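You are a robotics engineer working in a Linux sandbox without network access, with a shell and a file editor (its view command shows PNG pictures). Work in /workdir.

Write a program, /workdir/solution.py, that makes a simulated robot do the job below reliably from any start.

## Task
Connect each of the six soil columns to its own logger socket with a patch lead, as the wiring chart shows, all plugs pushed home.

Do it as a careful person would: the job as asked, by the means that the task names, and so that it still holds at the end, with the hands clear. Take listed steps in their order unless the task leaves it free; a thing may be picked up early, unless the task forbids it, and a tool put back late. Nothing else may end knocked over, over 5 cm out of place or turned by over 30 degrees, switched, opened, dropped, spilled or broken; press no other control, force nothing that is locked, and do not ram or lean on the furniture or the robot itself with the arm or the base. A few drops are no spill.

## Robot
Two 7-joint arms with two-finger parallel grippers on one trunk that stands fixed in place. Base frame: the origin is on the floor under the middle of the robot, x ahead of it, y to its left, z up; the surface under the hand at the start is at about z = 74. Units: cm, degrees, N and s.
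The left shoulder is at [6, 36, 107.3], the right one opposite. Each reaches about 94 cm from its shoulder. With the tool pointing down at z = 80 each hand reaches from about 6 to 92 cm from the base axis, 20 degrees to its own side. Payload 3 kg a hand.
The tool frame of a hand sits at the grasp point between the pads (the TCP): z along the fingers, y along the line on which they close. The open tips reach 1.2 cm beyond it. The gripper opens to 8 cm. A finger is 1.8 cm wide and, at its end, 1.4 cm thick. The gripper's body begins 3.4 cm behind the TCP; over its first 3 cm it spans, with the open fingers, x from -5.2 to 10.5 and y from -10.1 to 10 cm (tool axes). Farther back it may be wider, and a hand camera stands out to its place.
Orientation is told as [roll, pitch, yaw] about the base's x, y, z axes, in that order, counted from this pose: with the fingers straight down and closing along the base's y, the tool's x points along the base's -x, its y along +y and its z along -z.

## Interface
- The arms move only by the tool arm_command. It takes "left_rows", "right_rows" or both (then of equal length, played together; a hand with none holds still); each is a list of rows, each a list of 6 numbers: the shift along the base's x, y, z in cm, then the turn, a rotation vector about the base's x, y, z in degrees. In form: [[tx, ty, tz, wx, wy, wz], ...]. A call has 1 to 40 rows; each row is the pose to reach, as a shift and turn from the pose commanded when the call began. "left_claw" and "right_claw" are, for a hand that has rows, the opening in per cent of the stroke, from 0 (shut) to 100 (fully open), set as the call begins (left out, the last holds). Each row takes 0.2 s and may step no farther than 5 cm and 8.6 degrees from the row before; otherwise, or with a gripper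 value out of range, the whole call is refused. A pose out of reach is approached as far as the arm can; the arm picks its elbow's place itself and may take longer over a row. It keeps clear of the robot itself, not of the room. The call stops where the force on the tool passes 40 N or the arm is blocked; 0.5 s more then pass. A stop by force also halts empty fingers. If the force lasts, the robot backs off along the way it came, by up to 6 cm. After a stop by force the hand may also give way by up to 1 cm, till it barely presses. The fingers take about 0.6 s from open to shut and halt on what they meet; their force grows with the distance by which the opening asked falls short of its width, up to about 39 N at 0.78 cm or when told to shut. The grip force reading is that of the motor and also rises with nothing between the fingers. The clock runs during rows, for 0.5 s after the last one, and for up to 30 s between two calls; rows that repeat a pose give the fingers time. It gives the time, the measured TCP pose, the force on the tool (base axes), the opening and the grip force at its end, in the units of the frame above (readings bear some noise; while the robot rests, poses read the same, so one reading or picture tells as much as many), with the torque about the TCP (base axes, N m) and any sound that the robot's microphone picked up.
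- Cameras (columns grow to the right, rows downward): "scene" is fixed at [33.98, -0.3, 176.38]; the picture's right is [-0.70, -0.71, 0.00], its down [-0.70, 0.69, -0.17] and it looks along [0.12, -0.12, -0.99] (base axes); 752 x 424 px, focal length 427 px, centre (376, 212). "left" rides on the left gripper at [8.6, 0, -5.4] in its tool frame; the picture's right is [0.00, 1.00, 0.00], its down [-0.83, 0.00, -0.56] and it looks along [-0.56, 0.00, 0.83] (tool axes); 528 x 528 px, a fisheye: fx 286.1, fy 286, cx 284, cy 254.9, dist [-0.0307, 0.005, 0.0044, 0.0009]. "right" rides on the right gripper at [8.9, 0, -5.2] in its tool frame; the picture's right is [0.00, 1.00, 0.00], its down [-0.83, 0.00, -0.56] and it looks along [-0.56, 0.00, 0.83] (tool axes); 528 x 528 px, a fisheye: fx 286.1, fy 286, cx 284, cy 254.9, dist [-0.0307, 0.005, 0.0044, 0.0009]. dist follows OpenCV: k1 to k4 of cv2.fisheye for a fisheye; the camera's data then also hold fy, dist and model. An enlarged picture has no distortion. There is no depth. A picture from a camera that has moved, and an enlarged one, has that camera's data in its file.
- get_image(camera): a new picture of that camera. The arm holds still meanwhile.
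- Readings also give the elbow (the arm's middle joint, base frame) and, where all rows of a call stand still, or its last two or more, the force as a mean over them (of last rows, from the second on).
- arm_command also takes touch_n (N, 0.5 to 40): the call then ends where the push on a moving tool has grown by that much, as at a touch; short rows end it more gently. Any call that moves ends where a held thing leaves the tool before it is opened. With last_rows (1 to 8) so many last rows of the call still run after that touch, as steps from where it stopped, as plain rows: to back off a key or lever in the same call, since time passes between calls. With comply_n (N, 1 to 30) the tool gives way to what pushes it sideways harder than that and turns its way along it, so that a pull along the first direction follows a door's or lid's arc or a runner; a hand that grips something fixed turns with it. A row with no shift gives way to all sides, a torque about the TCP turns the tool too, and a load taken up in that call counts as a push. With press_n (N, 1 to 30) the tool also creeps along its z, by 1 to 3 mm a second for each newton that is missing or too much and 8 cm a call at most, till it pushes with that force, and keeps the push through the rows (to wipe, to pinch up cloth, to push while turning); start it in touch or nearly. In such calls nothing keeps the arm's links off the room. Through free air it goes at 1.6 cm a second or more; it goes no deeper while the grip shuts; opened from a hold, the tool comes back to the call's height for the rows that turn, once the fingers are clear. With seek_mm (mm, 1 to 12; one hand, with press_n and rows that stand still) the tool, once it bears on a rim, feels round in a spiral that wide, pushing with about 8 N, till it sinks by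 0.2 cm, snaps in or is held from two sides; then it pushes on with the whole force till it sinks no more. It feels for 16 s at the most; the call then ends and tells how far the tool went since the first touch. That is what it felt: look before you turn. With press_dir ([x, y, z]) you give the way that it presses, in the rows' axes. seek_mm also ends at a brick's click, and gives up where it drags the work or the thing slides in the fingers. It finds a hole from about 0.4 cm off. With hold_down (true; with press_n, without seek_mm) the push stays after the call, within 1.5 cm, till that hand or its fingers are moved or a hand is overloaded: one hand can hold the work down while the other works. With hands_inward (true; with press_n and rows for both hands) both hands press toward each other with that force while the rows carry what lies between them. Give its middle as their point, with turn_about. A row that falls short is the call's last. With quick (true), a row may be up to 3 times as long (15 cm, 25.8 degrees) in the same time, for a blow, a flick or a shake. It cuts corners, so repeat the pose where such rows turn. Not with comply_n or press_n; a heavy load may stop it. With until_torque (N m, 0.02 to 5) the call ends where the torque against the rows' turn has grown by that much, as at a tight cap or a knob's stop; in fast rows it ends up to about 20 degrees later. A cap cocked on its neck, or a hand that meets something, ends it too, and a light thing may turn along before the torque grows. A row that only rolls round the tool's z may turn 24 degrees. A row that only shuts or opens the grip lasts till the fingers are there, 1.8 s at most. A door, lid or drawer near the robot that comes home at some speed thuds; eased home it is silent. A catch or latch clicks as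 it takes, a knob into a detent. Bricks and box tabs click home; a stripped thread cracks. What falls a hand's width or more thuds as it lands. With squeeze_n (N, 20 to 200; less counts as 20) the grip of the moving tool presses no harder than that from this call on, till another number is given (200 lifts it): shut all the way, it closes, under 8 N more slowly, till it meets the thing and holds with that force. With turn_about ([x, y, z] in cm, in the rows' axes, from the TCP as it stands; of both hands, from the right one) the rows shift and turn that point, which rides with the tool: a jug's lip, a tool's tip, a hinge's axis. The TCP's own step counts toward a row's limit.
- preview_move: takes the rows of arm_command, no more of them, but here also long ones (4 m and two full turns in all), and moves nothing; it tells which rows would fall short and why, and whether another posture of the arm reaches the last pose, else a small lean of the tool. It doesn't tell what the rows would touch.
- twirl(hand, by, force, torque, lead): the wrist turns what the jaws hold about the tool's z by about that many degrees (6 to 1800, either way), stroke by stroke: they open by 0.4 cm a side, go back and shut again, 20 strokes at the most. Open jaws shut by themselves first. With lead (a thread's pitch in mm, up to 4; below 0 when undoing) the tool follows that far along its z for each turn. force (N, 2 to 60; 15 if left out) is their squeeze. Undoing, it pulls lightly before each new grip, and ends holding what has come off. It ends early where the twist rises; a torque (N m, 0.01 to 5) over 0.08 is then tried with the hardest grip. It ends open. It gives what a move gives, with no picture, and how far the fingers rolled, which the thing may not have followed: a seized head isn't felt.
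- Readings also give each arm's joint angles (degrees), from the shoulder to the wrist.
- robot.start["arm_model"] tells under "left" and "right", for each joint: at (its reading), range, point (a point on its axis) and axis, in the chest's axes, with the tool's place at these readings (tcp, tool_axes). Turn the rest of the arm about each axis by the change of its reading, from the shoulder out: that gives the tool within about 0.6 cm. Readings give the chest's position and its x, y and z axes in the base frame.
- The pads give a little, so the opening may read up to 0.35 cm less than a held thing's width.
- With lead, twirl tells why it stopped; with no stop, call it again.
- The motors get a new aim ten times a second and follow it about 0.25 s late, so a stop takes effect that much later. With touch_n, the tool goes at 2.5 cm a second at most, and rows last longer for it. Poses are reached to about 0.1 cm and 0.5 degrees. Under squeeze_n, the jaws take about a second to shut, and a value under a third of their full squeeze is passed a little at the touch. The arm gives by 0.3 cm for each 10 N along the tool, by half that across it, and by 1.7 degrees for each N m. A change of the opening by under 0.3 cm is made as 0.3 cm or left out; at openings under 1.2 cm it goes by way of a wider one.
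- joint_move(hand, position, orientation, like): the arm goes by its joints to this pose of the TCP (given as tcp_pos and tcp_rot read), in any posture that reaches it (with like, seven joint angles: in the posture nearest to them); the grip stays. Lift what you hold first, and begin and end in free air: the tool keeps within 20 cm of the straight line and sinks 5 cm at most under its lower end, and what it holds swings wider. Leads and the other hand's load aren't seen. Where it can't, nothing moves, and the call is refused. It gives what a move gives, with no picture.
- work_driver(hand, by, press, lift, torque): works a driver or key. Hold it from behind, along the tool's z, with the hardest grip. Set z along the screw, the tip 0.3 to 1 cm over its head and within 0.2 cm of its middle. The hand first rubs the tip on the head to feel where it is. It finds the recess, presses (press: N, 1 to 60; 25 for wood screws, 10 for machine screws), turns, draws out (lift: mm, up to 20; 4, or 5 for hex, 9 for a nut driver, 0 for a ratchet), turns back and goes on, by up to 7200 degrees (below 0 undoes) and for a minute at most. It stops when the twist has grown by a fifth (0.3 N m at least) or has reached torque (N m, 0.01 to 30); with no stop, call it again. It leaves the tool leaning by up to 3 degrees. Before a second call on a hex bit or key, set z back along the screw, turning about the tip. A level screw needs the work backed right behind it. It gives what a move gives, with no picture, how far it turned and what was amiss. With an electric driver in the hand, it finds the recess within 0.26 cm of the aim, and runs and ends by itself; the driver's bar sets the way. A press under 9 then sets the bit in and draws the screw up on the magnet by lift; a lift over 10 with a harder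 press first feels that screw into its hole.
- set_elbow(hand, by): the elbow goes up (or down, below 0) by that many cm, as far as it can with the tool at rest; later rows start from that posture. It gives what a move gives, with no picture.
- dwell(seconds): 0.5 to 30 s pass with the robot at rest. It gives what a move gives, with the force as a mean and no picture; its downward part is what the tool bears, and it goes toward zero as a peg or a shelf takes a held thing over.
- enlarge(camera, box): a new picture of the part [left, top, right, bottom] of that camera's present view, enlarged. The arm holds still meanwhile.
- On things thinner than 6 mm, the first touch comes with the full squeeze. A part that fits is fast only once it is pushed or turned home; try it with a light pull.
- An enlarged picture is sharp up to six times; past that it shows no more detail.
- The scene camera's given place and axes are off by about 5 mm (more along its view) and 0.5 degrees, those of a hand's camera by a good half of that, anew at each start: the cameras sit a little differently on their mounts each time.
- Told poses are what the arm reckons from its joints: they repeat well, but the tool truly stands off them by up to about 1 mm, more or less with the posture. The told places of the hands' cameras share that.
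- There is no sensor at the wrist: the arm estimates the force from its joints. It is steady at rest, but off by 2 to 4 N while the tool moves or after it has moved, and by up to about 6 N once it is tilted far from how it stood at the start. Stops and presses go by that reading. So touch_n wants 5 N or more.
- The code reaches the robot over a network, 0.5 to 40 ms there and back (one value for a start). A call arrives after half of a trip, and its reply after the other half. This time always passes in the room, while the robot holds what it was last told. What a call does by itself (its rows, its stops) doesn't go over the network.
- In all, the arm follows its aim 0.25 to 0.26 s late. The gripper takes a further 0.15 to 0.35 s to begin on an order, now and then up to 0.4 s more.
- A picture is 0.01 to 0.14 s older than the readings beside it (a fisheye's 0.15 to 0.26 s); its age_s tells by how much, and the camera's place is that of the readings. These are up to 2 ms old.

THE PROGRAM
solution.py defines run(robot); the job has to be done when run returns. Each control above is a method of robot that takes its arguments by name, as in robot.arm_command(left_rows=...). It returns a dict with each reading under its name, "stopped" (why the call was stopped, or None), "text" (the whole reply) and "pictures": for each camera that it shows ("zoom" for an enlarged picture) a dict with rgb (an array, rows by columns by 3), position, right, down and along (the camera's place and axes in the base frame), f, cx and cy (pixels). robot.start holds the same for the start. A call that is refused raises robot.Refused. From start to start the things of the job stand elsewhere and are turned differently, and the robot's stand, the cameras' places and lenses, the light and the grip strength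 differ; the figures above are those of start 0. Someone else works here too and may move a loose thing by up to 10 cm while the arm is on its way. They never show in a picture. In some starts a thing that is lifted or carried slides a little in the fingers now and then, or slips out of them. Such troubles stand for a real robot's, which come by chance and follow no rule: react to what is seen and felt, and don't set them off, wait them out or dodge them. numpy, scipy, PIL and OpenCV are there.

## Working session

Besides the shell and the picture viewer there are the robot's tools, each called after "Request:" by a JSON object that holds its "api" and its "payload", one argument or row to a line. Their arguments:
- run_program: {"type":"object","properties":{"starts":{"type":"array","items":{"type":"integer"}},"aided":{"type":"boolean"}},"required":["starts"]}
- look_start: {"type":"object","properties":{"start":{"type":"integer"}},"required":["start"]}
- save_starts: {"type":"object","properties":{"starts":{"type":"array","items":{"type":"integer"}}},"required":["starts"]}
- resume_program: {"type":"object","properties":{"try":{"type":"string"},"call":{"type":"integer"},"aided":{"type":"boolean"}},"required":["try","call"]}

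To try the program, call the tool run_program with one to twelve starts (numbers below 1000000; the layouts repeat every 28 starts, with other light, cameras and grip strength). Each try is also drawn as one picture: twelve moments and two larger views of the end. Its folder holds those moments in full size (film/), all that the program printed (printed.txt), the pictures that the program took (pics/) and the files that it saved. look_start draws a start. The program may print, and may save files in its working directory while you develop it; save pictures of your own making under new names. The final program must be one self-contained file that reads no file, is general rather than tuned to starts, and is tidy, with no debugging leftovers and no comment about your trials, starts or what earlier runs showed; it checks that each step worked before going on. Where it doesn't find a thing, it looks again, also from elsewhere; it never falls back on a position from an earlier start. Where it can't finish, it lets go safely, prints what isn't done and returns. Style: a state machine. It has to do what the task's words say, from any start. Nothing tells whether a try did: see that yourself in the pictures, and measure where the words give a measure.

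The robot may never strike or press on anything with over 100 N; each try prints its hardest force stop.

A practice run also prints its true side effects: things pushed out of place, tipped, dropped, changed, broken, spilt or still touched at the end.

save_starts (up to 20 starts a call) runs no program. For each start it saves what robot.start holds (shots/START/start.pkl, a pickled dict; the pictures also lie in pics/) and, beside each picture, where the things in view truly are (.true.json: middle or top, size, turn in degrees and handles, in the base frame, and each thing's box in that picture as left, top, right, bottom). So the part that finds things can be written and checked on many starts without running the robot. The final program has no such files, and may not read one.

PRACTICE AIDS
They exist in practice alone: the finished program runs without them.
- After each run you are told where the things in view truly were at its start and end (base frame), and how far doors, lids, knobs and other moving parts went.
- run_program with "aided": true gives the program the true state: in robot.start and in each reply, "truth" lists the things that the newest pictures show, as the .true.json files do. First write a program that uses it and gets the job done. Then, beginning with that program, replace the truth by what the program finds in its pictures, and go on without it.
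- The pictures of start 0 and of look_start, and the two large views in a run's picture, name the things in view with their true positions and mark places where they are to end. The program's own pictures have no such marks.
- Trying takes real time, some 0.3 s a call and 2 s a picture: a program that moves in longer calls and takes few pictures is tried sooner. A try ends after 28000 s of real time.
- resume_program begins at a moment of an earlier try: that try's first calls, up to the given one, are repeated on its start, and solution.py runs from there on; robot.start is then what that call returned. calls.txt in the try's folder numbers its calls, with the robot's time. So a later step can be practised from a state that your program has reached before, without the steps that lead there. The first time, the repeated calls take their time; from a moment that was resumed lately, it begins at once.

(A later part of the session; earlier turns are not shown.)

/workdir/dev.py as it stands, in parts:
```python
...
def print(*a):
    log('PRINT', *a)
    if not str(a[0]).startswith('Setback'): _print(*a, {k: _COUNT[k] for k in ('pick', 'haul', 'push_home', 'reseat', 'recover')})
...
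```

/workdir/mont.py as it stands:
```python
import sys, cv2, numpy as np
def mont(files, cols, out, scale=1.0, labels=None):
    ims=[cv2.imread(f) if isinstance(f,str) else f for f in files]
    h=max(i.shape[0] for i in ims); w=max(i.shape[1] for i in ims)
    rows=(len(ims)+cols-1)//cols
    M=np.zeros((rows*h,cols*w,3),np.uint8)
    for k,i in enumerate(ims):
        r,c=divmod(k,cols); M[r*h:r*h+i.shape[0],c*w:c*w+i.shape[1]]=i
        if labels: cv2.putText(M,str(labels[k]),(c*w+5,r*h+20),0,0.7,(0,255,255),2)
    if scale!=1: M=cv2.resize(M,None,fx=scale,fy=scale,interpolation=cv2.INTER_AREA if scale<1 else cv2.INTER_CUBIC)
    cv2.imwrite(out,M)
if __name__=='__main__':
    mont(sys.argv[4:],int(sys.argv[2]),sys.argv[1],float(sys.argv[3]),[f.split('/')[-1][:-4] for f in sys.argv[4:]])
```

```bash
cd /workdir && cat src/d_job.py
```

```text
def grip_pose(plug, lift=0.15):
    """The hand's pose that takes a plug with the fingertips that far over its underside."""
    rise = tip_drop(GRIP_TILT) + lift - BODY_HALF_WIDTH
    return Pose(plug.xyz - GRIP_BACK * heading(plug.yaw) + rise * UP, plug.yaw, GRIP_TILT)


def cable_gap(skew):
    """The opening that fits over a cable which runs at this angle to the fingers' faces."""
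    return 1.4 + 2.0 * FINGER_HALF_WIDTH * np.tan(np.radians(abs(skew)))


def finger_room(bench, plug, aside):
    """The cells that the open fingers sweep beside a plug, with the hand that far to its left."""
    middle = plug.xyz + aside * heading(plug.yaw + 90.0) - 0.3 * UP
    return (bench.patch(middle, plug.yaw, (-1.7, 0.5), OPEN_GAP / 2 + FINGER_THICKNESS + 0.1)
            & ~bench.patch(plug.xyz, plug.yaw, (-2.4, 1.6), 0.8, 0.6))


def best_aside(bench, plug):
    """How far to a plug's left the hand goes down so that the fingers keep off other things."""
    def trouble(aside):
        room = finger_room(bench, plug, aside)
        return 4.0 * bench.area(room & bench.bodies) + bench.area(room & bench.coloured) + 0.2 * abs(aside)

    return min((0.0, -0.35, 0.35), key=trouble)


def is_covered(bench, colour, plug):
    """Whether another lead lies over the plug's rear, or some other plug lies where a finger has to go."""
    over = bench.others(colour) & bench.patch(plug.xyz, plug.yaw, (-1.4, 0.5), 0.4, 0.3)
    return bench.area(over) > 0.2 or bench.area(bench.bodies & finger_room(bench, plug, best_aside(bench, plug))) > 0.3


class Job:
    """The state machine: each state does one step and returns the next state, or None at the end."""

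    MAX_STEPS, MAX_SETBACKS_PER_TURN, MAX_RESEATS = 320, 6, 3

    def __init__(self, robot):
        self.robot = robot
        self.hands = [Hand(robot, name) for name in SIDE]
        self.hand = self.hands[0]
        self.rig = None
        self.chart = {}  # column's socket -> logger socket
        self.wiring = {}  # lead's colour -> its two sockets, in working order
        self.plugged = {}  # socket -> colour of the plug that sits in it
        self.proud = {}  # socket -> how far its plug stands short of home
        self.home_marks = {}  # socket -> the hand that saw its plug home, and where
        self.reseats = Counter()
        self.last_seen = {}  # lead's colour -> where along the bench it lay
        self.colour = self.socket = self.plug = self.bench = None
        self.loose = []  # the present lead's plugs that lie on the bench
        self.snapped = False
        self.misses = Counter()  # hand -> its failed picks since the plug was last moved
        self.bad_spots = []
        self.setbacks = 0

    def run(self):
        state = self.calibrate
        for _ in range(self.MAX_STEPS):
            try:
                state = state()
            except (Setback, self.robot.Refused) as trouble:
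                print(f"Setback: {trouble}")
                state = self.recover if self.wiring else None
            if state is None:
                break
        self.finish()

    # Getting to know the rig

    def calibrate(self):
        for hand in self.hands:
            for shift in ([0, 0, 0], [-12, 0, 3], [0, 10 * hand.side, 0], [-8, 0, -8]):
                hand.move(hand.shifted(shift), gap=FULL_GAP)
                error, share = measure_mount(hand)
                if share > 0.55:
                    hand.mount_error = error
                    break
        return self.find_rig

    def find_rig(self):
        for ahead, aside in ((None, None), (58.0, 20.0), (66.0, 32.0), (48.0, 20.0)):
            for hand in self.hands if ahead else ():
                hand.travel(Pose(np.array([ahead, aside * hand.side, 110.0]), 0.0, 0.0))
            self.rig = find_logger([hand.look() for hand in self.hands])
            if self.rig:
                return self.measure_rig
        raise Setback("the logger is not to be seen")

    def measure_rig(self):
        for u, w, places in ((-11.0, 10.0, (6.0, 24.0)), (-9.0, 8.0, (3.0, 15.0, 28.0)), (-13.0, 12.0, (9.0, 20.0, 31.0))):
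            views = [self.view_from(hand, self.rig.pose(u, v * hand.side, w, tilt=15.0))
                     for hand in self.hands for v in places]
            rig = fit_rig(views, self.rig)
            if rig:
                self.rig = rig
                return self.read_chart
        raise Setback("the sockets are not to be seen")

    def read_chart(self):
        """Match each column's soil to a swatch on the chart, until two clear readings agree."""
        readings = Counter()
        for u, v, w in ((-4.0, 12.0, 31.0), (-3.0, 18.0, 34.0), (-5.0, 8.0, 28.0), (-2.0, 14.0, 36.0)):
            views = {hand.side: self.view_from(hand, self.rig.pose(u, v * hand.side, w, tilt=15.0))
                     for hand in self.hands[::-1]}
            soils = [soil_colour(views[np.sign(SOCKET_V[index])], self.rig, index) for index in COLUMN_SOCKETS]
            for view in views.values():
                order, misfit, margin = match_soils(soils, read_swatches(view, self.rig))
                if misfit < 0.16 and margin > 0.08:
                    readings[order] += 1
            for order, count in readings.most_common(1):
                if count >= 2:
                    self.chart = dict(zip(COLUMN_SOCKETS, order))
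                    return self.plan_wiring
        raise Setback("the wiring chart cannot be read")

    def plan_wiring(self):
        """Give each lead a column on its own side. Leads near the rig go first, and so do the
        connections that stay out of the middle, where the other plugs lie. The column's end comes
        before the logger's: the lead then swings about its bend and its other plug stays put."""
        points = {colour: np.zeros((0, 3)) for colour in LEAD_HUES}
        for v in (16.0, 30.0, 5.0):
            for hand in self.hands:
                bench = self.overview(v * hand.side, hand)
                for colour in points:
                    points[colour] = max(points[colour], self.rig.local(bench.points[bench.leads[colour]]), key=len)
            if all(len(found) * bench.cell ** 2 > 5.0 for found in points.values()):
                break
        middles = {colour: np.median(found, axis=0) for colour, found in points.items() if len(found)}
        self.last_seen = {colour: 0.7 * middle[1] for colour, middle in middles.items()}
        leads = sorted(middles, key=lambda colour: -middles[colour][1])
        plan = []
        for side, group in ((1, leads[:3]), (-1, leads[3:])):
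            columns = sorted((index for index in COLUMN_SOCKETS if SOCKET_V[index] * side > 0),
                             key=lambda index: -side * SOCKET_V[self.chart[index]])
            plan += enumerate(zip(sorted(group, key=lambda colour: -middles[colour][0]), columns))
        self.wiring = {colour: (column, self.chart[column]) for _, (colour, column) in sorted(plan)}
        return self.choose_lead

    # Connecting a lead

    def choose_lead(self):
        if any(hand.heard_pop for hand in self.hands):
            self.inspect(self.plugged)
        for index in self.proud:
            if self.reseats[index] < self.MAX_RESEATS:
                self.colour, self.socket = self.plugged[index], index
                return self.reseat
        if self.setbacks >= self.MAX_SETBACKS_PER_TURN:
            self.wiring[self.colour] = self.wiring.pop(self.colour)
            self.start_afresh()
        for colour in self.wiring:
            if self.open_sockets(colour):
                self.colour, self.socket = colour, self.open_sockets(colour)[0]
                return self.survey
        return self.check_all

    def survey(self):
        """Find the lead's loose plugs and decide whether one can be taken where it lies."""
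        wanted, last, sightings = len(self.open_sockets(self.colour)), self.last_seen[self.colour], []
        for v in last - np.copysign(1.0, last) * np.array([0.0, 15.0, -15.0, 35.0]):
            bench = self.overview(np.clip(v, -32.0, 32.0))
            plugs = self.loose_plugs(bench)[:wanted]
            sightings.append((bench, plugs))
            if len(plugs) == wanted and plugs[-1].score > 0.5 - 0.07 * len(sightings):
                break
        self.bench, self.loose = max(sightings, key=lambda sighting: sum(plug.score for plug in sighting[1]))
        if self.loose:
            self.last_seen[self.colour] = np.mean([self.rig.flat(plug.xyz).imag for plug in self.loose])
        else:
            self.inspect({self.socket: self.colour})
            if self.socket in self.plugged:
                return self.choose_lead
        self.loose.sort(key=lambda plug: -self.rig.flat(plug.xyz).real)
        free = [plug for plug in self.loose if self.has_room(grip_pose(plug), 0.5)
                and not is_covered(self.bench, self.colour, plug) and self.hand_for(grip_pose(plug), self.home_pose(self.socket))]
        misses = sum(self.misses.values())
        if free and misses < 2 and (self.bad_spots or not self.hugs_rig()):
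            self.plug = free[misses % len(free)]
            return self.pick
        return self.haul

    def pick(self):
        plug = self.plug
        hand = self.use(self.hand_for(grip_pose(plug), self.home_pose(self.socket)))
        self.misses[hand] += 1
        for _ in range(3):
            if not hand.travel(hand.unwound(Pose(plug.xyz + 8.0 * UP, plug.yaw, GRIP_TILT)), OPEN_GAP):
                raise Setback(f"the {self.colour} plug is out of the {hand.name} hand's reach")
            bench = self.close_map(plug.xyz, 5.0)
            found = [other for other in self.loose_plugs(bench) if np.linalg.norm(other.xyz - plug.xyz) < 2.5]
            if not found or found[0].score < 0.4:
                raise Setback(f"the {self.colour} plug is no longer where it was seen")
            turned, plug = abs(wrap(found[0].yaw - plug.yaw)), found[0]
            if turned < 20.0:
                break
        aside = best_aside(bench, plug)
        grip = grip_pose(plug, 0.48 if bench.area(bench.coloured & finger_room(bench, plug, aside)) > 0.1 else 0.15)
        self.grasp(Pose(grip.xyz + aside * heading(plug.yaw + 90.0), hand.yaw + wrap(plug.yaw - hand.yaw), GRIP_TILT),
                   "plug", (0.95, 1.3))
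        self.draw_out(plug.yaw, GRIP_BACK)
        hand.hover(4.5)
        if snagged_finger(hand, held=self.colour):
            raise Setback(f"another lead has come up with the {self.colour} plug")
        return self.carry

    def carry(self):
        hand, rig, goal = self.hand, self.rig, SOCKET_V[self.socket]
        u, v, _ = rig.local(hand.xyz)
        hand.go(Pose(rig.point(min(u, -12.0), v, 11.0), hand.yaw, GRIP_TILT), rig.pose(-11.0, goal, 11.0, tilt=GRIP_TILT),
                rig.pose(-7.5, goal, 9.5, tilt=GRIP_TILT), touch_n=GUARD_N)
        return self.insert

    def insert(self):
        """See how the plug sits in the fingers, level it, and feel its pin into the hole."""
        hand, rig, hole = self.hand, self.rig, self.rig.socket(self.socket)
        offset = GRIP_BACK * rig.inward - (tip_drop(GRIP_TILT) + 0.25 - BODY_HALF_WIDTH) * UP
        tilt = GRIP_TILT
        for _ in range(4):
            hand.go(Pose(hole - 5.0 * rig.inward - offset, rig.yaw, tilt), step=2.0, touch_n=GUARD_N)
            view = hand.look_closely(hand.xyz + offset, 55)
            (along, rise, pitch), match = fit_plug(view, hand.white, self.colour, hand.xyz + offset, hand.yaw)
            if match < 0.25 or hand.gap < 0.9:
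                raise Setback(f"the {self.colour} plug does not sit in the fingers")
            offset = offset + along * rig.inward + rise * UP
            correction = np.clip(tilt - pitch, 16.0, 34.0) - tilt if abs(pitch) > 4.0 else 0.0
            if abs(pitch + correction) > 7.0:
                raise Setback(f"the {self.colour} plug has turned in the fingers")
            if abs(correction) > 1.0:
                tilt += correction
                offset = Rotation.from_rotvec(-correction * rig.leftward, degrees=True).apply(offset)
                continue
            to_tip = offset + (BODY_HALF_LENGTH + PIN_LENGTH) * direction(rig.yaw, pitch)
            hand.go(Pose(hole - 0.7 * rig.inward - to_tip, rig.yaw, tilt), step=1.0, touch_n=GUARD_N)
            reply = hand.command([[0.0] * 6] * 5, press_n=PUSH_N, press_dir=rig.inward.tolist(), seek_mm=6)
            self.snapped = heard(reply, "snap")
            if self.snapped or rig.local(hand.xyz + to_tip)[0] > 0.5:
                return self.push_home
        raise Setback(f"the {self.colour} plug does not go in")

    def push_home(self):
        """Push on in short steps until the plug has snapped in and bears on its seat, or until the
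        arm's force limit stops it; then ease off."""
        hand, step = self.hand, 0.08 * self.rig.inward
        aim = hand.xyz
        for count in (8, 7, 4, 4, 4):
            reply = hand.command([[*(step * (k + 1)).tolist(), 0.0, 0.0, 0.0] for k in range(count)])
            aim = aim + step * count
            self.snapped |= heard(reply, "snap")
            if hand.stopped:
                return self.release
            if self.snapped and hand.force @ self.rig.inward < -10.0:
                break
        hand.command([[*(hand.xyz + step - aim).tolist(), 0.0, 0.0, 0.0]] * 3)
        return self.release

    def release(self):
        self.plugged[self.socket] = self.colour
        self.let_go()
        self.inspect({self.socket: self.colour}, known_home=self.snapped)
        if self.socket not in self.plugged:
            raise Setback(f"the {self.colour} plug did not stay in its socket")
        self.start_afresh()
        return self.choose_lead

    def reseat(self):
        """Take hold again of a plug that stands short of home."""
        self.reseats[self.socket] += 1
        self.snapped = False
        grip = self.home_pose(self.socket, self.proud[self.socket])
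        hand = self.use(self.hand_for(grip) or self.hand)
        if not hand.travel(grip._replace(xyz=grip.xyz + 6.0 * UP), OPEN_GAP):
            raise Setback(f"the {self.colour} plug is out of the {hand.name} hand's reach")
        self.grasp(grip, "seated plug", (0.95, 1.75))
        return self.push_home

    def haul(self):
        """Take the lead by its cable and lay an awkward plug down where the hand can get at it."""
        self.setbacks += 0.5
        hand, grip, gap, spot = self.choose_cable_grip()
        self.bad_spots.append(spot.xyz)
        self.use(hand)
        start, end = self.choose_laying(grip, spot)
        place = self.locate_cable(grip, gap, spot)
        self.grasp(grip._replace(xyz=np.r_[place[:2], max(BENCH_Z + 0.03, place[2] - 0.75) + tip_drop(grip.tilt)]),
                   "cable", (0.1, 0.6))
        if spot.length < 10.0:
            self.draw_out(spot.yaw, spot.length)
        u, v, _ = self.rig.local(hand.xyz)
        hand.go(hand.shifted(4.0 * UP), Pose(self.rig.point(min(u, -12.0), v, 8.0), grip.yaw, grip.tilt), start,
                touch_n=GUARD_N)
        self.last_seen[self.colour] = self.rig.flat(start.xyz).imag
        self.bad_spots.append(start.xyz)
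        self.misses.clear()
        hand.move(end, touch_n=GUARD_N)
        self.slacken()
        self.let_go()
        return self.choose_lead

    # Checking and ending

    def check_all(self):
        self.inspect(self.plugged)
        work_left = any(map(self.open_sockets, self.wiring)) or any(self.reseats[index] < self.MAX_RESEATS for index in self.proud)
        return self.choose_lead if work_left else None

    def recover(self):
        self.setbacks += 1
        self.slacken()
        self.let_go()
        return self.choose_lead

    def finish(self):
        for step in ([self.let_go] if self.wiring else []) + [hand.park for hand in self.hands]:
            try:
                step()
            except (Setback, self.robot.Refused) as trouble:
                print(f"Setback: {trouble}")
        home = self.plugged.keys() - self.proud.keys()
        undone = [index - 5 for index in COLUMN_SOCKETS if not {index, self.chart.get(index)} <= home]
        print(f"Not connected: columns {undone}, counted from the left." if undone else "All six columns are connected.")

    # Helpers

    def start_afresh(self):
        self.setbacks, self.bad_spots = 0, []
        self.misses.clear()

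    def open_sockets(self, colour):
        return [index for index in self.wiring[colour] if index not in self.plugged]

    def tethers(self):
        """The sockets that hold the present lead."""
        return [index for index, colour in self.plugged.items() if colour == self.colour]

    def hugs_rig(self):
        """Whether the present lead is all loose and lies too close to the rig for the hand."""
        return not self.tethers() and any(self.rig.flat(plug.xyz).real > -12.0 and not self.has_room(grip_pose(plug), 0.5)
                                          for plug in self.loose)

    def home_pose(self, index, short=0.0):
        """The hand's pose that holds a plug in this socket, that far short of home."""
        return grip_pose(self.rig.seated_plug(index, short))

    def has_room(self, pose, margin, gap=3.0):
        return hand_clearance(self.rig, pose, self.plugged, gap) > margin

    def hand_for(self, *poses, bias=6.0):
        """The hand that gets to all these poses most easily, with a bias to the working one; or None."""
        able = [hand for hand in self.hands if hand.strain(*poses) < OUT_OF_REACH]
        return min(able, default=None,
                   key=lambda hand: hand.strain(*poses) + 15.0 * self.misses[hand] - bias * (hand is self.hand))

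    def use(self, hand):
        """Make this the working hand, with the other one out of the way."""
        for other in self.hands:
            if other is not hand:
                other.park()
        self.hand = hand
        return hand

    def view_from(self, hand, pose):
        self.use(hand).travel(pose)
        return hand.look()

    def overview(self, v, hand=None):
        pose = self.rig.pose(-14.0, v, 26.0, tilt=-15.0)
        hand = self.use(hand or self.hand_for(pose, bias=20.0) or self.hand)
        hand.retire(pose)
        view = hand.look()
        hand.white = bench_colour(view, self.rig)
        return BenchMap(view, self.rig, hand.white, (-33.0, 0.3), (max(v - 36.0, -52.0), min(v + 36.0, 52.0)), 0.1)

    def close_map(self, point, reach):
        u, v, _ = self.rig.local(point)
        view = self.hand.look_closely(point, 22.0 * reach)
        return BenchMap(view, self.rig, self.hand.white, (u - reach, min(u + reach, 1.0)), (v - reach, v + reach), 0.05)

    def loose_plugs(self, bench, **options):
        seated = [bench.cell_of(self.rig.seated_plug(index).xyz) for index in self.tethers()]
        return [plug for plug in bench.plugs(self.colour, **options)
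                if all(np.linalg.norm(bench.cell_of(plug.xyz) - cell) * bench.cell > 2.0 for cell in seated)]

    def grasp(self, grip, part, widths):
        hand = self.hand
        if self.socket not in self.plugged and not self.has_room(grip, 0.15):
            raise Setback(f"there is no room for the hand at the {self.colour} {part}")
        hand.go(grip._replace(xyz=grip.xyz + 3.0 * UP))
        hand.move(grip, step=0.5, touch_n=7.0)
        if hand.xyz[2] > grip.xyz[2] + 0.35:
            raise Setback("the fingers met something on the way down")
        hand.set_gap(0.0)
        if not widths[0] < hand.gap < widths[1]:
            raise Setback(f"the fingers closed to {hand.gap} cm, not on the {self.colour} {part} alone")

    def draw_out(self, yaw, length):
        """Pull a plug that is held that far behind its middle back from under any lead that crosses it."""
        hand, bench, length = self.hand, self.bench, length + BODY_HALF_LENGTH + PIN_LENGTH
        ahead = bench.patch(np.r_[hand.xyz[:2], BENCH_Z + BODY_HALF_WIDTH], yaw, (0.5, length), 0.5)
        back = hand.shifted(0.7 * UP - min(length, 9.0) * heading(yaw))
        if bench.area(ahead & bench.others(self.colour)) > 0.1 and self.has_room(back, 0.3):
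            hand.go(back, touch_n=GUARD_N)

    def slacken(self):
        """Give way to whatever has stopped the working hand, keeping in front of the rig."""
        hand = self.hand
        pull = hand.force * [1.0, 1.0, 0.0]
        u, v, w = self.rig.local(hand.xyz + 7.0 * pull / max(np.linalg.norm(pull), 4.0))
        if hand.stopped and w > 4.0:
            hand.move(Pose(self.rig.point(np.clip(u, -26.0, -13.0), v, w), hand.yaw, hand.tilt), touch_n=GUARD_N)

    def let_go(self):
        """Lay down whatever the working hand carries and lift the fingers free. They open as wide as
        there is room for, or a springy cable would stay on the ledge over a pad."""
        hand = self.hand
        if hand.shut and self.rig.local(hand.xyz)[2] > 3.5 and self.socket not in self.plugged:
            self.come_down(13.0)
        elif self.rig.local(hand.xyz)[2] < 3.0:
            hand.hover(RELEASE_HEIGHT)
        for _ in range(4):
            if hand.shut or hand.xyz[2] < BENCH_Z + 10.0:
                hand.set_gap(next((gap for gap in (FULL_GAP, 5.5, 3.5) if self.has_room(hand.pose, 0.1, gap)), OPEN_GAP))
                hand.hover(11.0)
            outward = snagged_finger(hand) * hand.axes[:, 1]
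            if not outward.any():
                return
            self.come_down(14.0 + 6.0 * max(outward @ self.rig.inward, 0.0))
            hand.set_gap(FULL_GAP)
            hand.move(hand.shifted(6.0 * outward), touch_n=GUARD_N)
        raise Setback(f"a cable hangs on the {hand.name} hand")

    def come_down(self, distance):
        """Lower the working hand to just over the bench, at least that far in front of the rig."""
        hand = self.hand
        u, v, w = self.rig.local(hand.xyz)
        hand.move(Pose(self.rig.point(np.clip(u, -26.0, -distance), np.clip(v, -38.0, 38.0), w), hand.yaw, hand.tilt),
                  touch_n=GUARD_N)
        hand.hover(RELEASE_HEIGHT)

    def inspect(self, expected, known_home=False):
        """Look at these sockets from above and note whether the expected plugs are in them and home.

        A plug that was just heard to snap in is home; where it shows is the mark for later looks.
        """
        for index in sorted(expected, key=lambda index: (self.inspector(index) is not self.hand, SOCKET_V[index])):
            colour, hand = expected[index], self.use(self.inspector(index))
            reading = self.shortfall(index, colour)
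            self.plugged.pop(index, None)
            self.proud.pop(index, None)
            if reading is None:
                continue
            self.plugged[index] = colour
            if known_home and abs(reading) < 0.5:
                self.home_marks[index] = hand, reading
            marks = [self.home_marks[index]] if index in self.home_marks else self.home_marks.values()
            short = reading - np.median([mark for _, mark in marks] or [0.0])
            if short > 0.2:
                self.proud[index] = short
        if expected is self.plugged:
            for hand in self.hands:
                hand.heard_pop = False

    def inspector(self, index):
        if index in self.home_marks:
            return self.home_marks[index][0]
        return self.hand_for(self.rig.pose(-5.0, SOCKET_V[index], 18.0), bias=40.0) or self.hand

    def shortfall(self, index, colour):
        """How far the plug in this socket shows short of home, or None if no such plug shows there."""
        hand, middle = self.hand, self.rig.seated_plug(index).xyz
        for u, aside in ((-5.0, 0.0), (-4.0, 4.0), (-4.0, -4.0)):
            hand.travel(self.rig.pose(u, SOCKET_V[index] + aside, 18.0))
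            view = hand.look_closely(middle, 60)
            bench = BenchMap(view, self.rig, hand.white, (-6.0, 1.0), SOCKET_V[index] + np.array([-2.5, 2.5]), 0.05, SOCKET_W)
            for plug in bench.plugs(colour):
                along, across, _ = (middle - plug.xyz) @ self.rig.axes
                if abs(across) < 0.5 and abs(wrap(plug.yaw - self.rig.yaw)) < 15.0 and -0.5 < along < 1.8:
                    return along
        return None

    def cable_traces(self):
        """The present lead's cable, as spots counted from a loose plug; the trace to prefer comes first."""
        bench, tethers = self.bench, self.tethers()
        plugs = self.loose or ([] if tethers else self.loose_plugs(bench, least_score=0.0)[:2])
        return [bench.trace(self.colour, plug) for plug in plugs] + [
            [Spot(spot.xyz, spot.yaw + 180.0, LEAD_LENGTH - spot.length)
             for spot in bench.trace(self.colour, self.rig.seated_plug(index))[::-1]] for index in tethers]

    def choose_cable_grip(self):
        """Hand, pose and opening that take the cable, and the spot: by the bend to move the whole lead
        off the rig, else close behind the plug. The spot's heading is the one in which the plug will trail."""
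        bench, whole, best = self.bench, self.hugs_rig(), (np.inf,)
        for rank, spots in enumerate(self.cable_traces()):
            for spot, clutter in zip(spots, bench.clutter(spots)):
                if not 4.2 < spot.length < 29.0 or self.rig.flat(spot.xyz).real < -30.0:
                    continue
                toll = abs(spot.length - LEAD_LENGTH / 2) if whole else spot.length + 5.0 * rank
                toll += 15.0 * sum(np.linalg.norm((spot.xyz - bad)[:2]) < 2.0 for bad in self.bad_spots)
                toll += 12.0 * any(spot is last for last in spots[-2:] + spots[:2])
                for skew in (0.0, -20.0, 20.0, -35.0, 35.0):
                    in_way = bench.area((np.abs(clutter @ heading(spot.yaw + skew)) < FINGER_HALF_WIDTH + 0.2) & (
                        np.abs(clutter @ heading(spot.yaw + skew + 90.0)) < cable_gap(skew) / 2 + FINGER_THICKNESS + 0.2))
                    cost = toll + 0.15 * abs(skew) + min(200.0 * in_way, 30.0) + 20.0 * in_way
                    for tilt, flip, hand in product((0.0, 10.0, 18.0), (0.0, 180.0), self.hands):
                        if cost + 0.2 * tilt >= best[0]:
                            break
                        pose = hand.unwound(Pose(np.r_[spot.xyz[:2], BENCH_Z + tip_drop(tilt)], spot.yaw + skew + flip, tilt))
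                        total = cost + 0.2 * tilt + 0.3 * (hand.strain(pose) - 50.0) + 0.02 * abs(hand.twist(pose))
                        if total < best[0] and hand.strain(pose) < OUT_OF_REACH and self.has_room(pose, 0.5):
                            by_bend = spot.length > 20.0 and len(self.loose) == 2
                            trailing = bearing(sum(plug.xyz - spot.xyz for plug in self.loose)) if by_bend else spot.yaw + skew
                            best = total, hand, pose, cable_gap(skew), spot._replace(yaw=trailing, along=spot.yaw)
        if len(best) == 1:
            raise Setback(f"there is no place to take the {self.colour} cable")
        return best[1:]

    def choose_laying(self, grip, spot):
        pass


def run(robot):
    Job(robot).run()
```

```bash
cd /workdir && cat dev.py build.py st.py lay.py t15.py t17.py off.py sh2.py gf.py; grep -n "def choose_laying" -A48 src_old2/d_job.py
```

```text
# ---- development harness ----
import pickle as _pickle, inspect as _inspect, time as _time
_LOG = open('log.txt', 'w')
_PICS = []
def log(*a):
    _print(*a, file=_LOG, flush=True)
_print = print
def _stack(skip=('new', 'travel', 'command', 'move', 'go', 'look', 'look_closely', '_command', '_look', '<module>', '<listcomp>', '_stack')):
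    names = []
    f = _inspect.currentframe()
    while f is not None and f.f_code.co_name != 'run':
        if f.f_code.co_name not in skip: names.append(f.f_code.co_name)
        f = f.f_back
    return '<'.join(names[:3])
_old_command, _old_look = Hand.command, Hand.look
_N = [0]
def _command(self, rows, gap=None, **options):
    shown = dict(options)
    o = _old_command(self, rows, gap, **options)
    _N[0] += 1
    extra = [l[:160] for l in o['text'].split('\n') if l and not l.startswith(('left_', 'right_', 'chest', 't:', 'left j', 'right j', 'stops so', 'stopped'))]
    log(f"#{_N[0]} t{o['t']:.0f} {self.name[0]} {_stack()} n{len(rows)}", shown or '', '' if gap is None else f'gap>{gap:.1f}', '->', np.round(self.xyz, 2), f'y{self.yaw:.1f} t{self.tilt:.1f} F', self.force, 'gap', self.gap, (o['stopped'] or '')[:70], extra or '', 'SNAP' * heard(o, 'snap'), 'POP' * heard(o, 'pop'))
    return o
def _look(self, box=None):
    v = _old_look(self, box)
    _N[0] += 1
    d = {k: x for k, x in vars(v).items() if k != 'rgb'}
    ok, png = cv2.imencode('.png', v.rgb.astype(np.uint8))
    item = dict(view=d, png=png, tag=_stack(), n=_N[0], hand=self.name, xyz=self.xyz, axes=self.axes, yaw=self.yaw, tilt=self.tilt, gap=self.gap, mount=self.mount_error.copy(), note=dict(NOTE))
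    with open('P.pkl', 'ab') as f: _pickle.dump(item, f)
    log(f"#{_N[0]} pic {self.name[0]} {_stack()}")
    return v
NOTE = {}
_old_straighten = Hand.straighten
def _straighten(self, pose):
    before = np.round(self.joints).astype(int).tolist()
    _N[0] += 1
    _old_straighten(self, pose)
    log(f"#{_N[0]} straighten {self.name[0]}", before, '->', np.round(self.joints).astype(int).tolist())
Hand.straighten = _straighten
Hand.command, Hand.look = _command, _look

def _fmt(x):
    if isinstance(x, np.ndarray): return str(np.round(x, 2).tolist())
    if isinstance(x, (float, np.floating)): return f'{x:.2f}'
    if isinstance(x, (tuple, list)): return '(' + ', '.join(map(_fmt, x)) + ')'
    return getattr(x, '__name__', None) or getattr(x, 'name', None) or str(x)
def _trace(owner, name, state=False):
    old = owner[name] if isinstance(owner, dict) else getattr(owner, name)
    def new(*a, **k):
        if state:
            j = a[0]
            log(f'== {name} {j.colour} socket {j.socket} plug', _fmt(j.plug and (j.rig.local(j.plug.xyz), j.plug.yaw, j.plug.score)))
            NOTE.update(colour=j.colour, socket=j.socket, plugged=dict(j.plugged), rig=j.rig and (j.rig.origin, j.rig.yaw), white={h.name: h.white for h in j.hands})
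            _COUNT[name] += 1
        try:
            r = old(*a, **k)
        except Setback as e:
            if state: log('!! SETBACK', e)
            raise
        if not state: log(f'   {name}', _fmt(r))
        return r
    new.__name__ = name
    if isinstance(owner, dict): owner[name] = new
    else: setattr(owner, name, new)
_COUNT = Counter()
for _n in 'calibrate find_rig measure_rig read_chart plan_wiring survey pick carry insert push_home release reseat haul check_all recover'.split(): _trace(Job, _n, True)
for _n in 'shortfall loose_plugs choose_cable_grip choose_laying'.split(): _trace(Job, _n)
for _n in 'fit_plug measure_mount match_soils is_covered'.split(): _trace(globals(), _n)
def print(*a):
    log('PRINT', *a)
    if not str(a[0]).startswith('Setback'): _print(*a, {k: _COUNT[k] for k in ('pick', 'haul', 'push_home', 'reseat', 'recover')})
_old_choose = Job.choose_lead
def _choose(self):
    if _COUNT['recover'] >= 10 or _COUNT['haul'] >= 16:
        log('DEV ABORT')
        return None
    return _old_choose(self)
Job.choose_lead = _choose
import sys, glob
parts=sorted(glob.glob('src/*.py'))
s=''.join(open(p).read() for p in parts)
for extra in sys.argv[1:]: s+='\n'+open(extra).read()
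compile(s,'solution.py','exec')
open('solution.py','w').write(s); print(len(s.split('\n')),'lines')
import sys,re
# compact story of a run
for d in sys.argv[1:]:
    print('#####',d)
    out=[]; lastpic=''; cov=''; n=''
    for l in open(f'runs/{d}/log.txt'):
        m=re.match(r'#(\d+) pic . (\w+)',l)
        if m and m.group(2)=='overview': lastpic=m.group(1)
        m=re.match(r'#(\d+)',l)
        if m: n=m.group(1)
        if 'is_covered' in l: cov+='C' if 'True' in l else 'f'
        if l.startswith('== survey'): cov=''
        m=re.match(r'== (pick|haul|reseat) (\w+) socket (\d+) plug (.*)',l)
        if m:
            p=re.findall(r'-?[\d.]+',m.group(4))
            ps=f'({float(p[0]):.0f},{float(p[1]):.0f},{float(p[3]):.0f}°,{p[4][1:]})' if p else 'None'
            out.append(f"\n@{lastpic} {m.group(1)} {m.group(2)[:2]}{m.group(3)} {ps} {cov}")
        m=re.match(r'\s+choose_cable_grip \((\w).*, ([\d.]+)\)$',l)
        if m: out.append(f' {m.group(1)} L{float(m.group(2)):.0f}')
        if l.startswith('!! SETBACK'): out.append(f' !!{n} '+l[11:].strip()[:60])
        if 'POP' in l: out.append(f' POP{n}')
        if 'passed its limit' in l: out.append(f' FORCE{n}')
        if l.startswith('== release'): out.append(' ok')
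    print(''.join(out))
import re,sys,numpy as np
for d in sys.argv[1:]:
    plan=None; done=False
    for l in open(f'runs/{d}/log.txt'):
        f=lambda s:[float(x) for x in re.findall(r'-?\d+\.?\d*',s)]
        if l.startswith('== haul'): head=l.split()[2][:2]; src=f(l.split('plug')[1]); plan=None; done=False
        if 'choose_cable_grip' in l: g=f(l); L=g[-1]
        if 'choose_laying' in l: plan=f(l)
        if l.startswith('!!'): plan=None
        if l.startswith('== survey') and plan: done=True
        if done and plan and 'loose_plugs' in l:
            p=np.array(f(l)).reshape(-1,5)
            s,e=np.array(plan[:3]),np.array(plan[5:8]); yaw=np.degrees(np.arctan2(*(s-e)[1::-1]))
            if len(p) and src:
                h=np.array([np.cos(np.radians(yaw)),np.sin(np.radians(yaw))]); n=np.array([-h[1],h[0]])
                p=p[np.argsort(np.linalg.norm(p[:,:2]-s[:2],axis=1))][:2]
                print(d[-2:],head,f'L{L:3.0f} turn{plan[3]-g[3]:5.0f} moved{np.linalg.norm(e[:2]-g[:2]):3.0f} yaw{yaw:5.0f}',' | '.join(f'along{(q[:2]-s[:2])@h:5.1f} side{(q[:2]-s[:2])@n:5.1f} dyaw{(q[3]-yaw+180)%360-180:4.0f}' for q in p[:(2 if L>20 else 1)]))
            plan=None
from off import *
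def bench_of(p,cell=0.1):
    rig=Rig(*p['note']['rig']); v=view_of(p); white=bench_colour(v,rig); vv=rig.local(p['xyz'])[1]
    return BenchMap(v,rig,white,(-33.0,0.3),(max(vv-36,-52),min(vv+36,52)),cell)
def raw_plugs(b,colour):
    out=[]; old=BenchMap.match_plug
    def mp(self,*a):
        r=old(self,*a); out.append(r); return r
    BenchMap.match_plug=mp; b.plugs(colour); BenchMap.match_plug=old
    return out
if __name__=='__main__':
    P={p['n']:p for p in load('runs/014_start0')}
    ims=[]
    for n in (126,147,149,151,168,170,172):
        b=bench_of(P[n]); print(n,[(np.round(b.rig.local(x.xyz)[:2],1).tolist(),round(x.yaw),round(x.score,2)) for x in raw_plugs(b,'blue')])
        im=bgr(b.view.colours(b.points)); m=im.copy(); m[b.leads['blue']]=(255,0,0); m[b.leads['orange']]=(0,128,255); m[b.dark]=0
        c=b.cell_of(b.rig.point(-16,-9,0.6)).astype(int); ims.append(np.vstack([x[c[1]-50:c[1]+50,c[0]-50:c[0]+50] for x in (im,m)]))
    mont(ims,7,'v/a.png',2.2)
    for run,n in (('runs/014_start0',26),('runs/014_start1',23),('runs/014_start1',26)):
        p={p['n']:p for p in load(run)}[n]; b=bench_of(p)
        for c in LEAD_HUES:
            pl=b.plugs(c)
            if len(pl)==2:
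                sp=b.cable(c,pl)
                if sp:
                    L=lengths_along(sp,pl[0].xyz-2.3*heading(pl[0].yaw)); d=np.linalg.norm([s.xyz for s in sp]-(pl[1].xyz-2.3*heading(pl[1].yaw)),axis=1); print(c,round(L[d.argmin()]+d.min(),1))
from t15 import *
ims=[];names=[]
for a in sys.argv[1:]:
    r,ns=a.split(':'); P={p['n']:p for p in load('runs/'+r)}
    for n in map(int,ns.split(',')):
        p=P[n]; b=bench_of(p); c=p['note']['colour']; im=bgr(b.view.colours(b.points)*1.2); t=time.time()
        ends=[(x.xyz,x.yaw) for x in b.plugs(c)[:2]]+[(b.rig.point(SEATED_U,SOCKET_V[i],SOCKET_W),b.rig.yaw) for i,k in p['note']['plugged'].items() if k==c]
        L=[]
        for e,col in zip(ends,((255,255,255),(255,255,0),(0,255,255))):
            sp=b.trace(c,*e); L.append(round(sp[-1].length) if sp else 0)
            for s in sp[::2]:
                if s.length<28: cv2.circle(im,tuple(np.round(b.cell_of(s.xyz)).astype(int).tolist()),1,col,-1)
        o=np.zeros((334,721,3),np.uint8); o[:im.shape[0],:im.shape[1]]=im; ims.append(o); names.append(f'{r[-2:]}:{n} {c} {L}')
print(time.time()-t)
mont(ims,3,'v/a.png',0.73,names)
import pickle, json, time, sys, glob
exec(''.join(open(p).read() for p in sorted(glob.glob('/workdir/src/*.py'))))
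from mont import mont
def load(run):
    d=glob.glob(f'/workdir/runs/{run:03d}_*')[0] if isinstance(run,int) else run
    out=[]
    with open(d+'/P.pkl','rb') as f:
        while True:
            try: it=pickle.load(f)
            except EOFError: break
            out.append(it)
    return out
def view_of(it):
    v=View.__new__(View); vars(v).update(it['view']); v.rgb=cv2.imdecode(it['png'],1).astype(np.float32); return v
def bgr(a): return np.clip(a,0,255).astype(np.uint8)[...,::-1].copy()
from off import *
# sh2.py cols scale RUN:n,n,n RUN:n ... (upper part of the overviews)
ims=[];names=[]
for a in sys.argv[3:]:
    r,ns=a.split(':'); P={p['n']:p for p in load('runs/'+r)}
    for n in map(int,ns.split(',')):
        n=max(k for k in P if k<=n); im=bgr(view_of(P[n]).rgb)
        ims.append(cv2.resize(im[20:440] if im.shape[0]==528 else im,(528,420))); names.append(f'{r[-2:]}:{n}')
mont(ims,int(sys.argv[1]),'v/a.png',float(sys.argv[2]),names)
from off import *
import re
# gf.py pattern cols run... : close-ups with finger footprints for failed grasps
pat=sys.argv[1]; ims=[];names=[]
for d in sys.argv[3:]:
    P=None; pic=None; last=None; gap=None; state=''
    for l in open(f'runs/{d}/log.txt'):
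        m=re.match(r'#(\d+) pic . close_map',l)
        if m: pic=int(m.group(1))
        if l.startswith('== '): state=l.split()[1][0]+l.split()[2][:2]
        m=re.match(r'#(\d+) .* grasp.*-> \[(.*?)\] y(\S+) t(\S+) F.*gap (\S+)',l)
        if m and 'set_gap' not in l: last=m
        if l.startswith('!! SETBACK') and re.search(pat,l) and state[0]!='r':
            if P is None: P={p['n']:p for p in load(f'runs/{d}')}
            v=view_of(P[pic]); im=bgr(v.rgb)
            xyz=np.array(last.group(2).split(),float); A=tool_axes(float(last.group(3)),float(last.group(4))); g=float(last.group(5))
            for s in (-1,1):
                c=np.array([[x,s*(g/2+y),FINGER_REACH] for x,y in ((-.9,0),(.9,0),(.9,1.4),(-.9,1.4))])@A.T+xyz
                cv2.polylines(im,[v.project(c).astype(np.int32)],True,(255,255,255),2)
            h=xyz[2]-tip_drop(float(last.group(4)))-74
            H,W=im.shape[:2]; im=im[H//6:H-H//6,W//6:W-W//6]
            ims.append(cv2.resize(im,(260,260))); names.append(f'{d[-2:]}:{pic} {state} {h:.1f}')
mont(ims,int(sys.argv[2]),'v/a.png',1.0,names)
480:    def choose_laying(self, grip, length):
481-        """The poses between which the working hand descends to lay the dangling plug on bare bench."""
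482-        bench, rig, hand = self.bench, self.rig, self.hand
483-        length = min(length, 27.0)
484-        trailing = grip.yaw if self.plug is None else bearing(self.plug.xyz - grip.xyz)
485-        others = bench.others(self.colour)
486-        room = sum(weight * np.minimum(ndimage.distance_transform_edt(bench.seen & ~mask) * bench.cell, most)
487-                   for mask, weight, most in ((others, 0.7, 3.0), (others & bench.bodies, 0.8, 7.0)))
488-        home, best = self.home_pose(self.socket), (np.inf,)
489-        for row, column, yaw in product(range(round(7.0 / bench.cell), round(26.0 / bench.cell), round(1.5 / bench.cell)),
490-                                        range(0, room.shape[1], round(2.0 / bench.cell)),
491-                                        rig.yaw + np.arange(-90.0, 91.0, 15.0)):
492-            place, turn = bench.points[row, column], wrap(yaw - trailing)
493-            start = Pose(np.r_[place[:2], BENCH_Z + length + 4.0], grip.yaw + turn, 0.0)
494-            end = Pose(np.r_[(place - length * heading(yaw))[:2], BENCH_Z + 2.2], start.yaw, 0.0)
495-            span = max((np.linalg.norm(pose.xyz - rig.socket(index)) for index in self.tethers() for pose in (start, end)),
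496-                       default=0.0)
497-            u, v, _ = rig.local(end.xyz)
498-            cost = (0.06 * np.linalg.norm(end.xyz - grip.xyz) + 0.012 * abs(turn) - room[row, column]
499-                    - 0.08 * (u + rig.local(place)[0]) + max(span + length + 8.0 - LEAD_LENGTH, 0.0))
500-            if cost < best[0] and u > -29.0 and max(abs(v), abs(rig.local(place)[1])) < 39.0:
501-                pick = grip_pose(Plug(place, yaw, 1.0))
502-                cost += 0.1 * (min(other.strain(pick, home) for other in self.hands) + hand.strain(start, end) - 100.0)
503-                if (cost < best[0] and hand.strain(start, end) < OUT_OF_REACH and self.has_room(end, 2.0)
504-                        and abs(hand.twist(grip) + turn) < 160.0 and self.has_room(pick, 1.5 + 0.12 * length)):
505-                    best = cost, start, end
506-        if len(best) == 1:
507-            raise Setback(f"there is no place to lay the {self.colour} plug")
508-        return best[1:]
509-
510-
511-def run(robot):
512-    Job(robot).run()
```

```bash
cd /workdir && grep -n "def haul" -A48 src_old2/d_job.py; cat t8.py; ls runs; ls shots | head -40
```

```text
273:    def haul(self):
274-        """Take the lead by its cable and lay the awkward plug down where the hand can get at it."""
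275-        self.setbacks += 0.5
276-        hand, grip, gap, length = self.choose_cable_grip()
277-        self.bad_spots.append(grip.xyz)
278-        self.use(hand)
279-        start, end = self.choose_laying(grip, length)
280-        if not hand.travel(grip._replace(xyz=grip.xyz + 8.0 * UP), gap):
281-            raise Setback(f"the {self.colour} cable is out of the {hand.name} hand's reach")
282-        bench = self.close_map(grip.xyz, height=0.2)
283-        offsets = [(spot.xyz - grip.xyz) * [1, 1, 0] for spot in bench.cable(self.colour, [])]
284-        nearest = min(offsets, key=np.linalg.norm, default=None)
285-        if nearest is None or np.linalg.norm(nearest) > 1.5:
286-            raise Setback(f"the {self.colour} cable is no longer where it was seen")
287-        self.grasp(grip._replace(xyz=grip.xyz + nearest), "cable", (0.1, 0.6))
288-        u, v, _ = self.rig.local(hand.xyz)
289-        hand.go(hand.shifted(4.0 * UP), Pose(self.rig.point(min(u, -12.0), v, 8.0), grip.yaw, grip.tilt), start,
290-                touch_n=GUARD_N)
291-        hand.move(end, touch_n=GUARD_N)
292-        self.let_go()
293-        self.misses.clear()
294-        self.last_seen[self.colour] = self.rig.local(start.xyz)[1]
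295-        return self.choose_lead
296-
297-    # Checking and ending
298-
299-    def check_all(self):
300-        self.inspect(self.plugged)
301-        work_left = any(map(self.open_sockets, self.wiring)) or any(self.reseats[index] < self.MAX_RESEATS for index in self.proud)
302-        return self.choose_lead if work_left else None
303-
304-    def recover(self):
305-        self.setbacks += 1
306-        self.slacken()
307-        self.let_go()
308-        return self.choose_lead
309-
310-    def finish(self):
311-        for step in ([self.let_go] if self.rig else []) + [hand.park for hand in self.hands]:
312-            try:
313-                step()
314-            except (Setback, self.robot.Refused) as trouble:
315-                print(f"Setback: {trouble}")
316-        home = self.plugged.keys() - self.proud.keys()
317-        undone = [index - 5 for index in COLUMN_SOCKETS if not {index, self.chart.get(index)} <= home]
318-        print(f"Not connected: columns {undone}, counted from the left." if undone else "All six columns are connected.")
319-
320-    # Helpers
321-
import pickle, json, time, sys
exec(''.join(open(f'src/{n}.py').read() for n in ('a_base','b_rig','c_map')))
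from mont import mont
ims=[]
idx=[int(a) for a in sys.argv[1:]]
for i in idx:
    s=pickle.load(open(f'shots/{i}/start.pkl','rb'))
    views=[View(s['pictures'][n]) for n in ('left','right')]
    rig=find_logger(views); rig=Rig(rig.origin+[0.25,0,0],0)
    P=grid(rig.point(0,0,0.4),-rig.inward,(-4,34),-rig.leftward,(-46,46),0.12)
    a=views[0].colours(P); b=views[1].colours(P)
    w=a.shape[1]//2
    im=np.hstack([a[:,:w]/bench_colour(views[0],rig),b[:,w:]/bench_colour(views[1],rig)])*150
    ims.append(np.clip(im,0,255).astype(np.uint8)[...,::-1].copy())
mont(ims,2,'v/maps.png',1.0,idx)
002_start1
004_start0
005_start0
006_start0
007_start0
008_start0
008_start1
008_start2
008_start3
008_start5
008_start7
009_start0
010_start0
011_start0
012_start0
013_start2
014_start0
014_start1
015_start30
015_start31
015_start32
015_start33
015_start34
015_start35
015_start36
015_start37
015_start38
015_start39
015_start40
015_start41
0
1
10
11
12
13
14
15
16
17
18
19
2
20
21
22
23
24
25
26
27
28
29
3
4
5
6
7
8
9
```

View /workdir/start0/pics/000_scene.png

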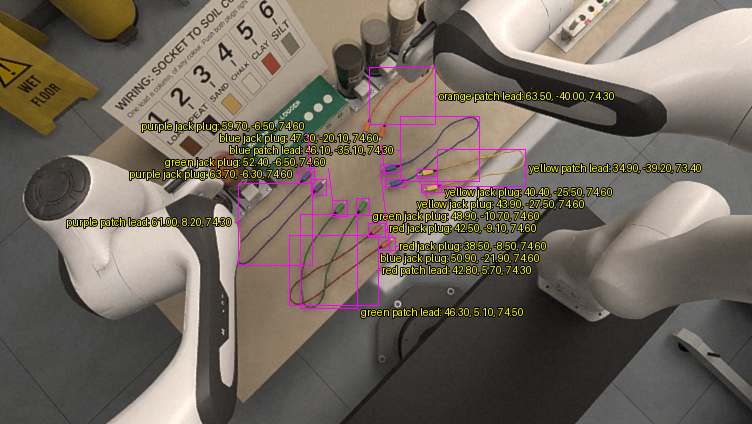

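```bash
cd /workdir && python3 t8.py 0 2 4 5 6 7 14 21 && python3 -c "
import cv2; im=cv2.imread('v/maps.png'); print(im.shape)"
```

```text
(1272, 1536, 3)
```

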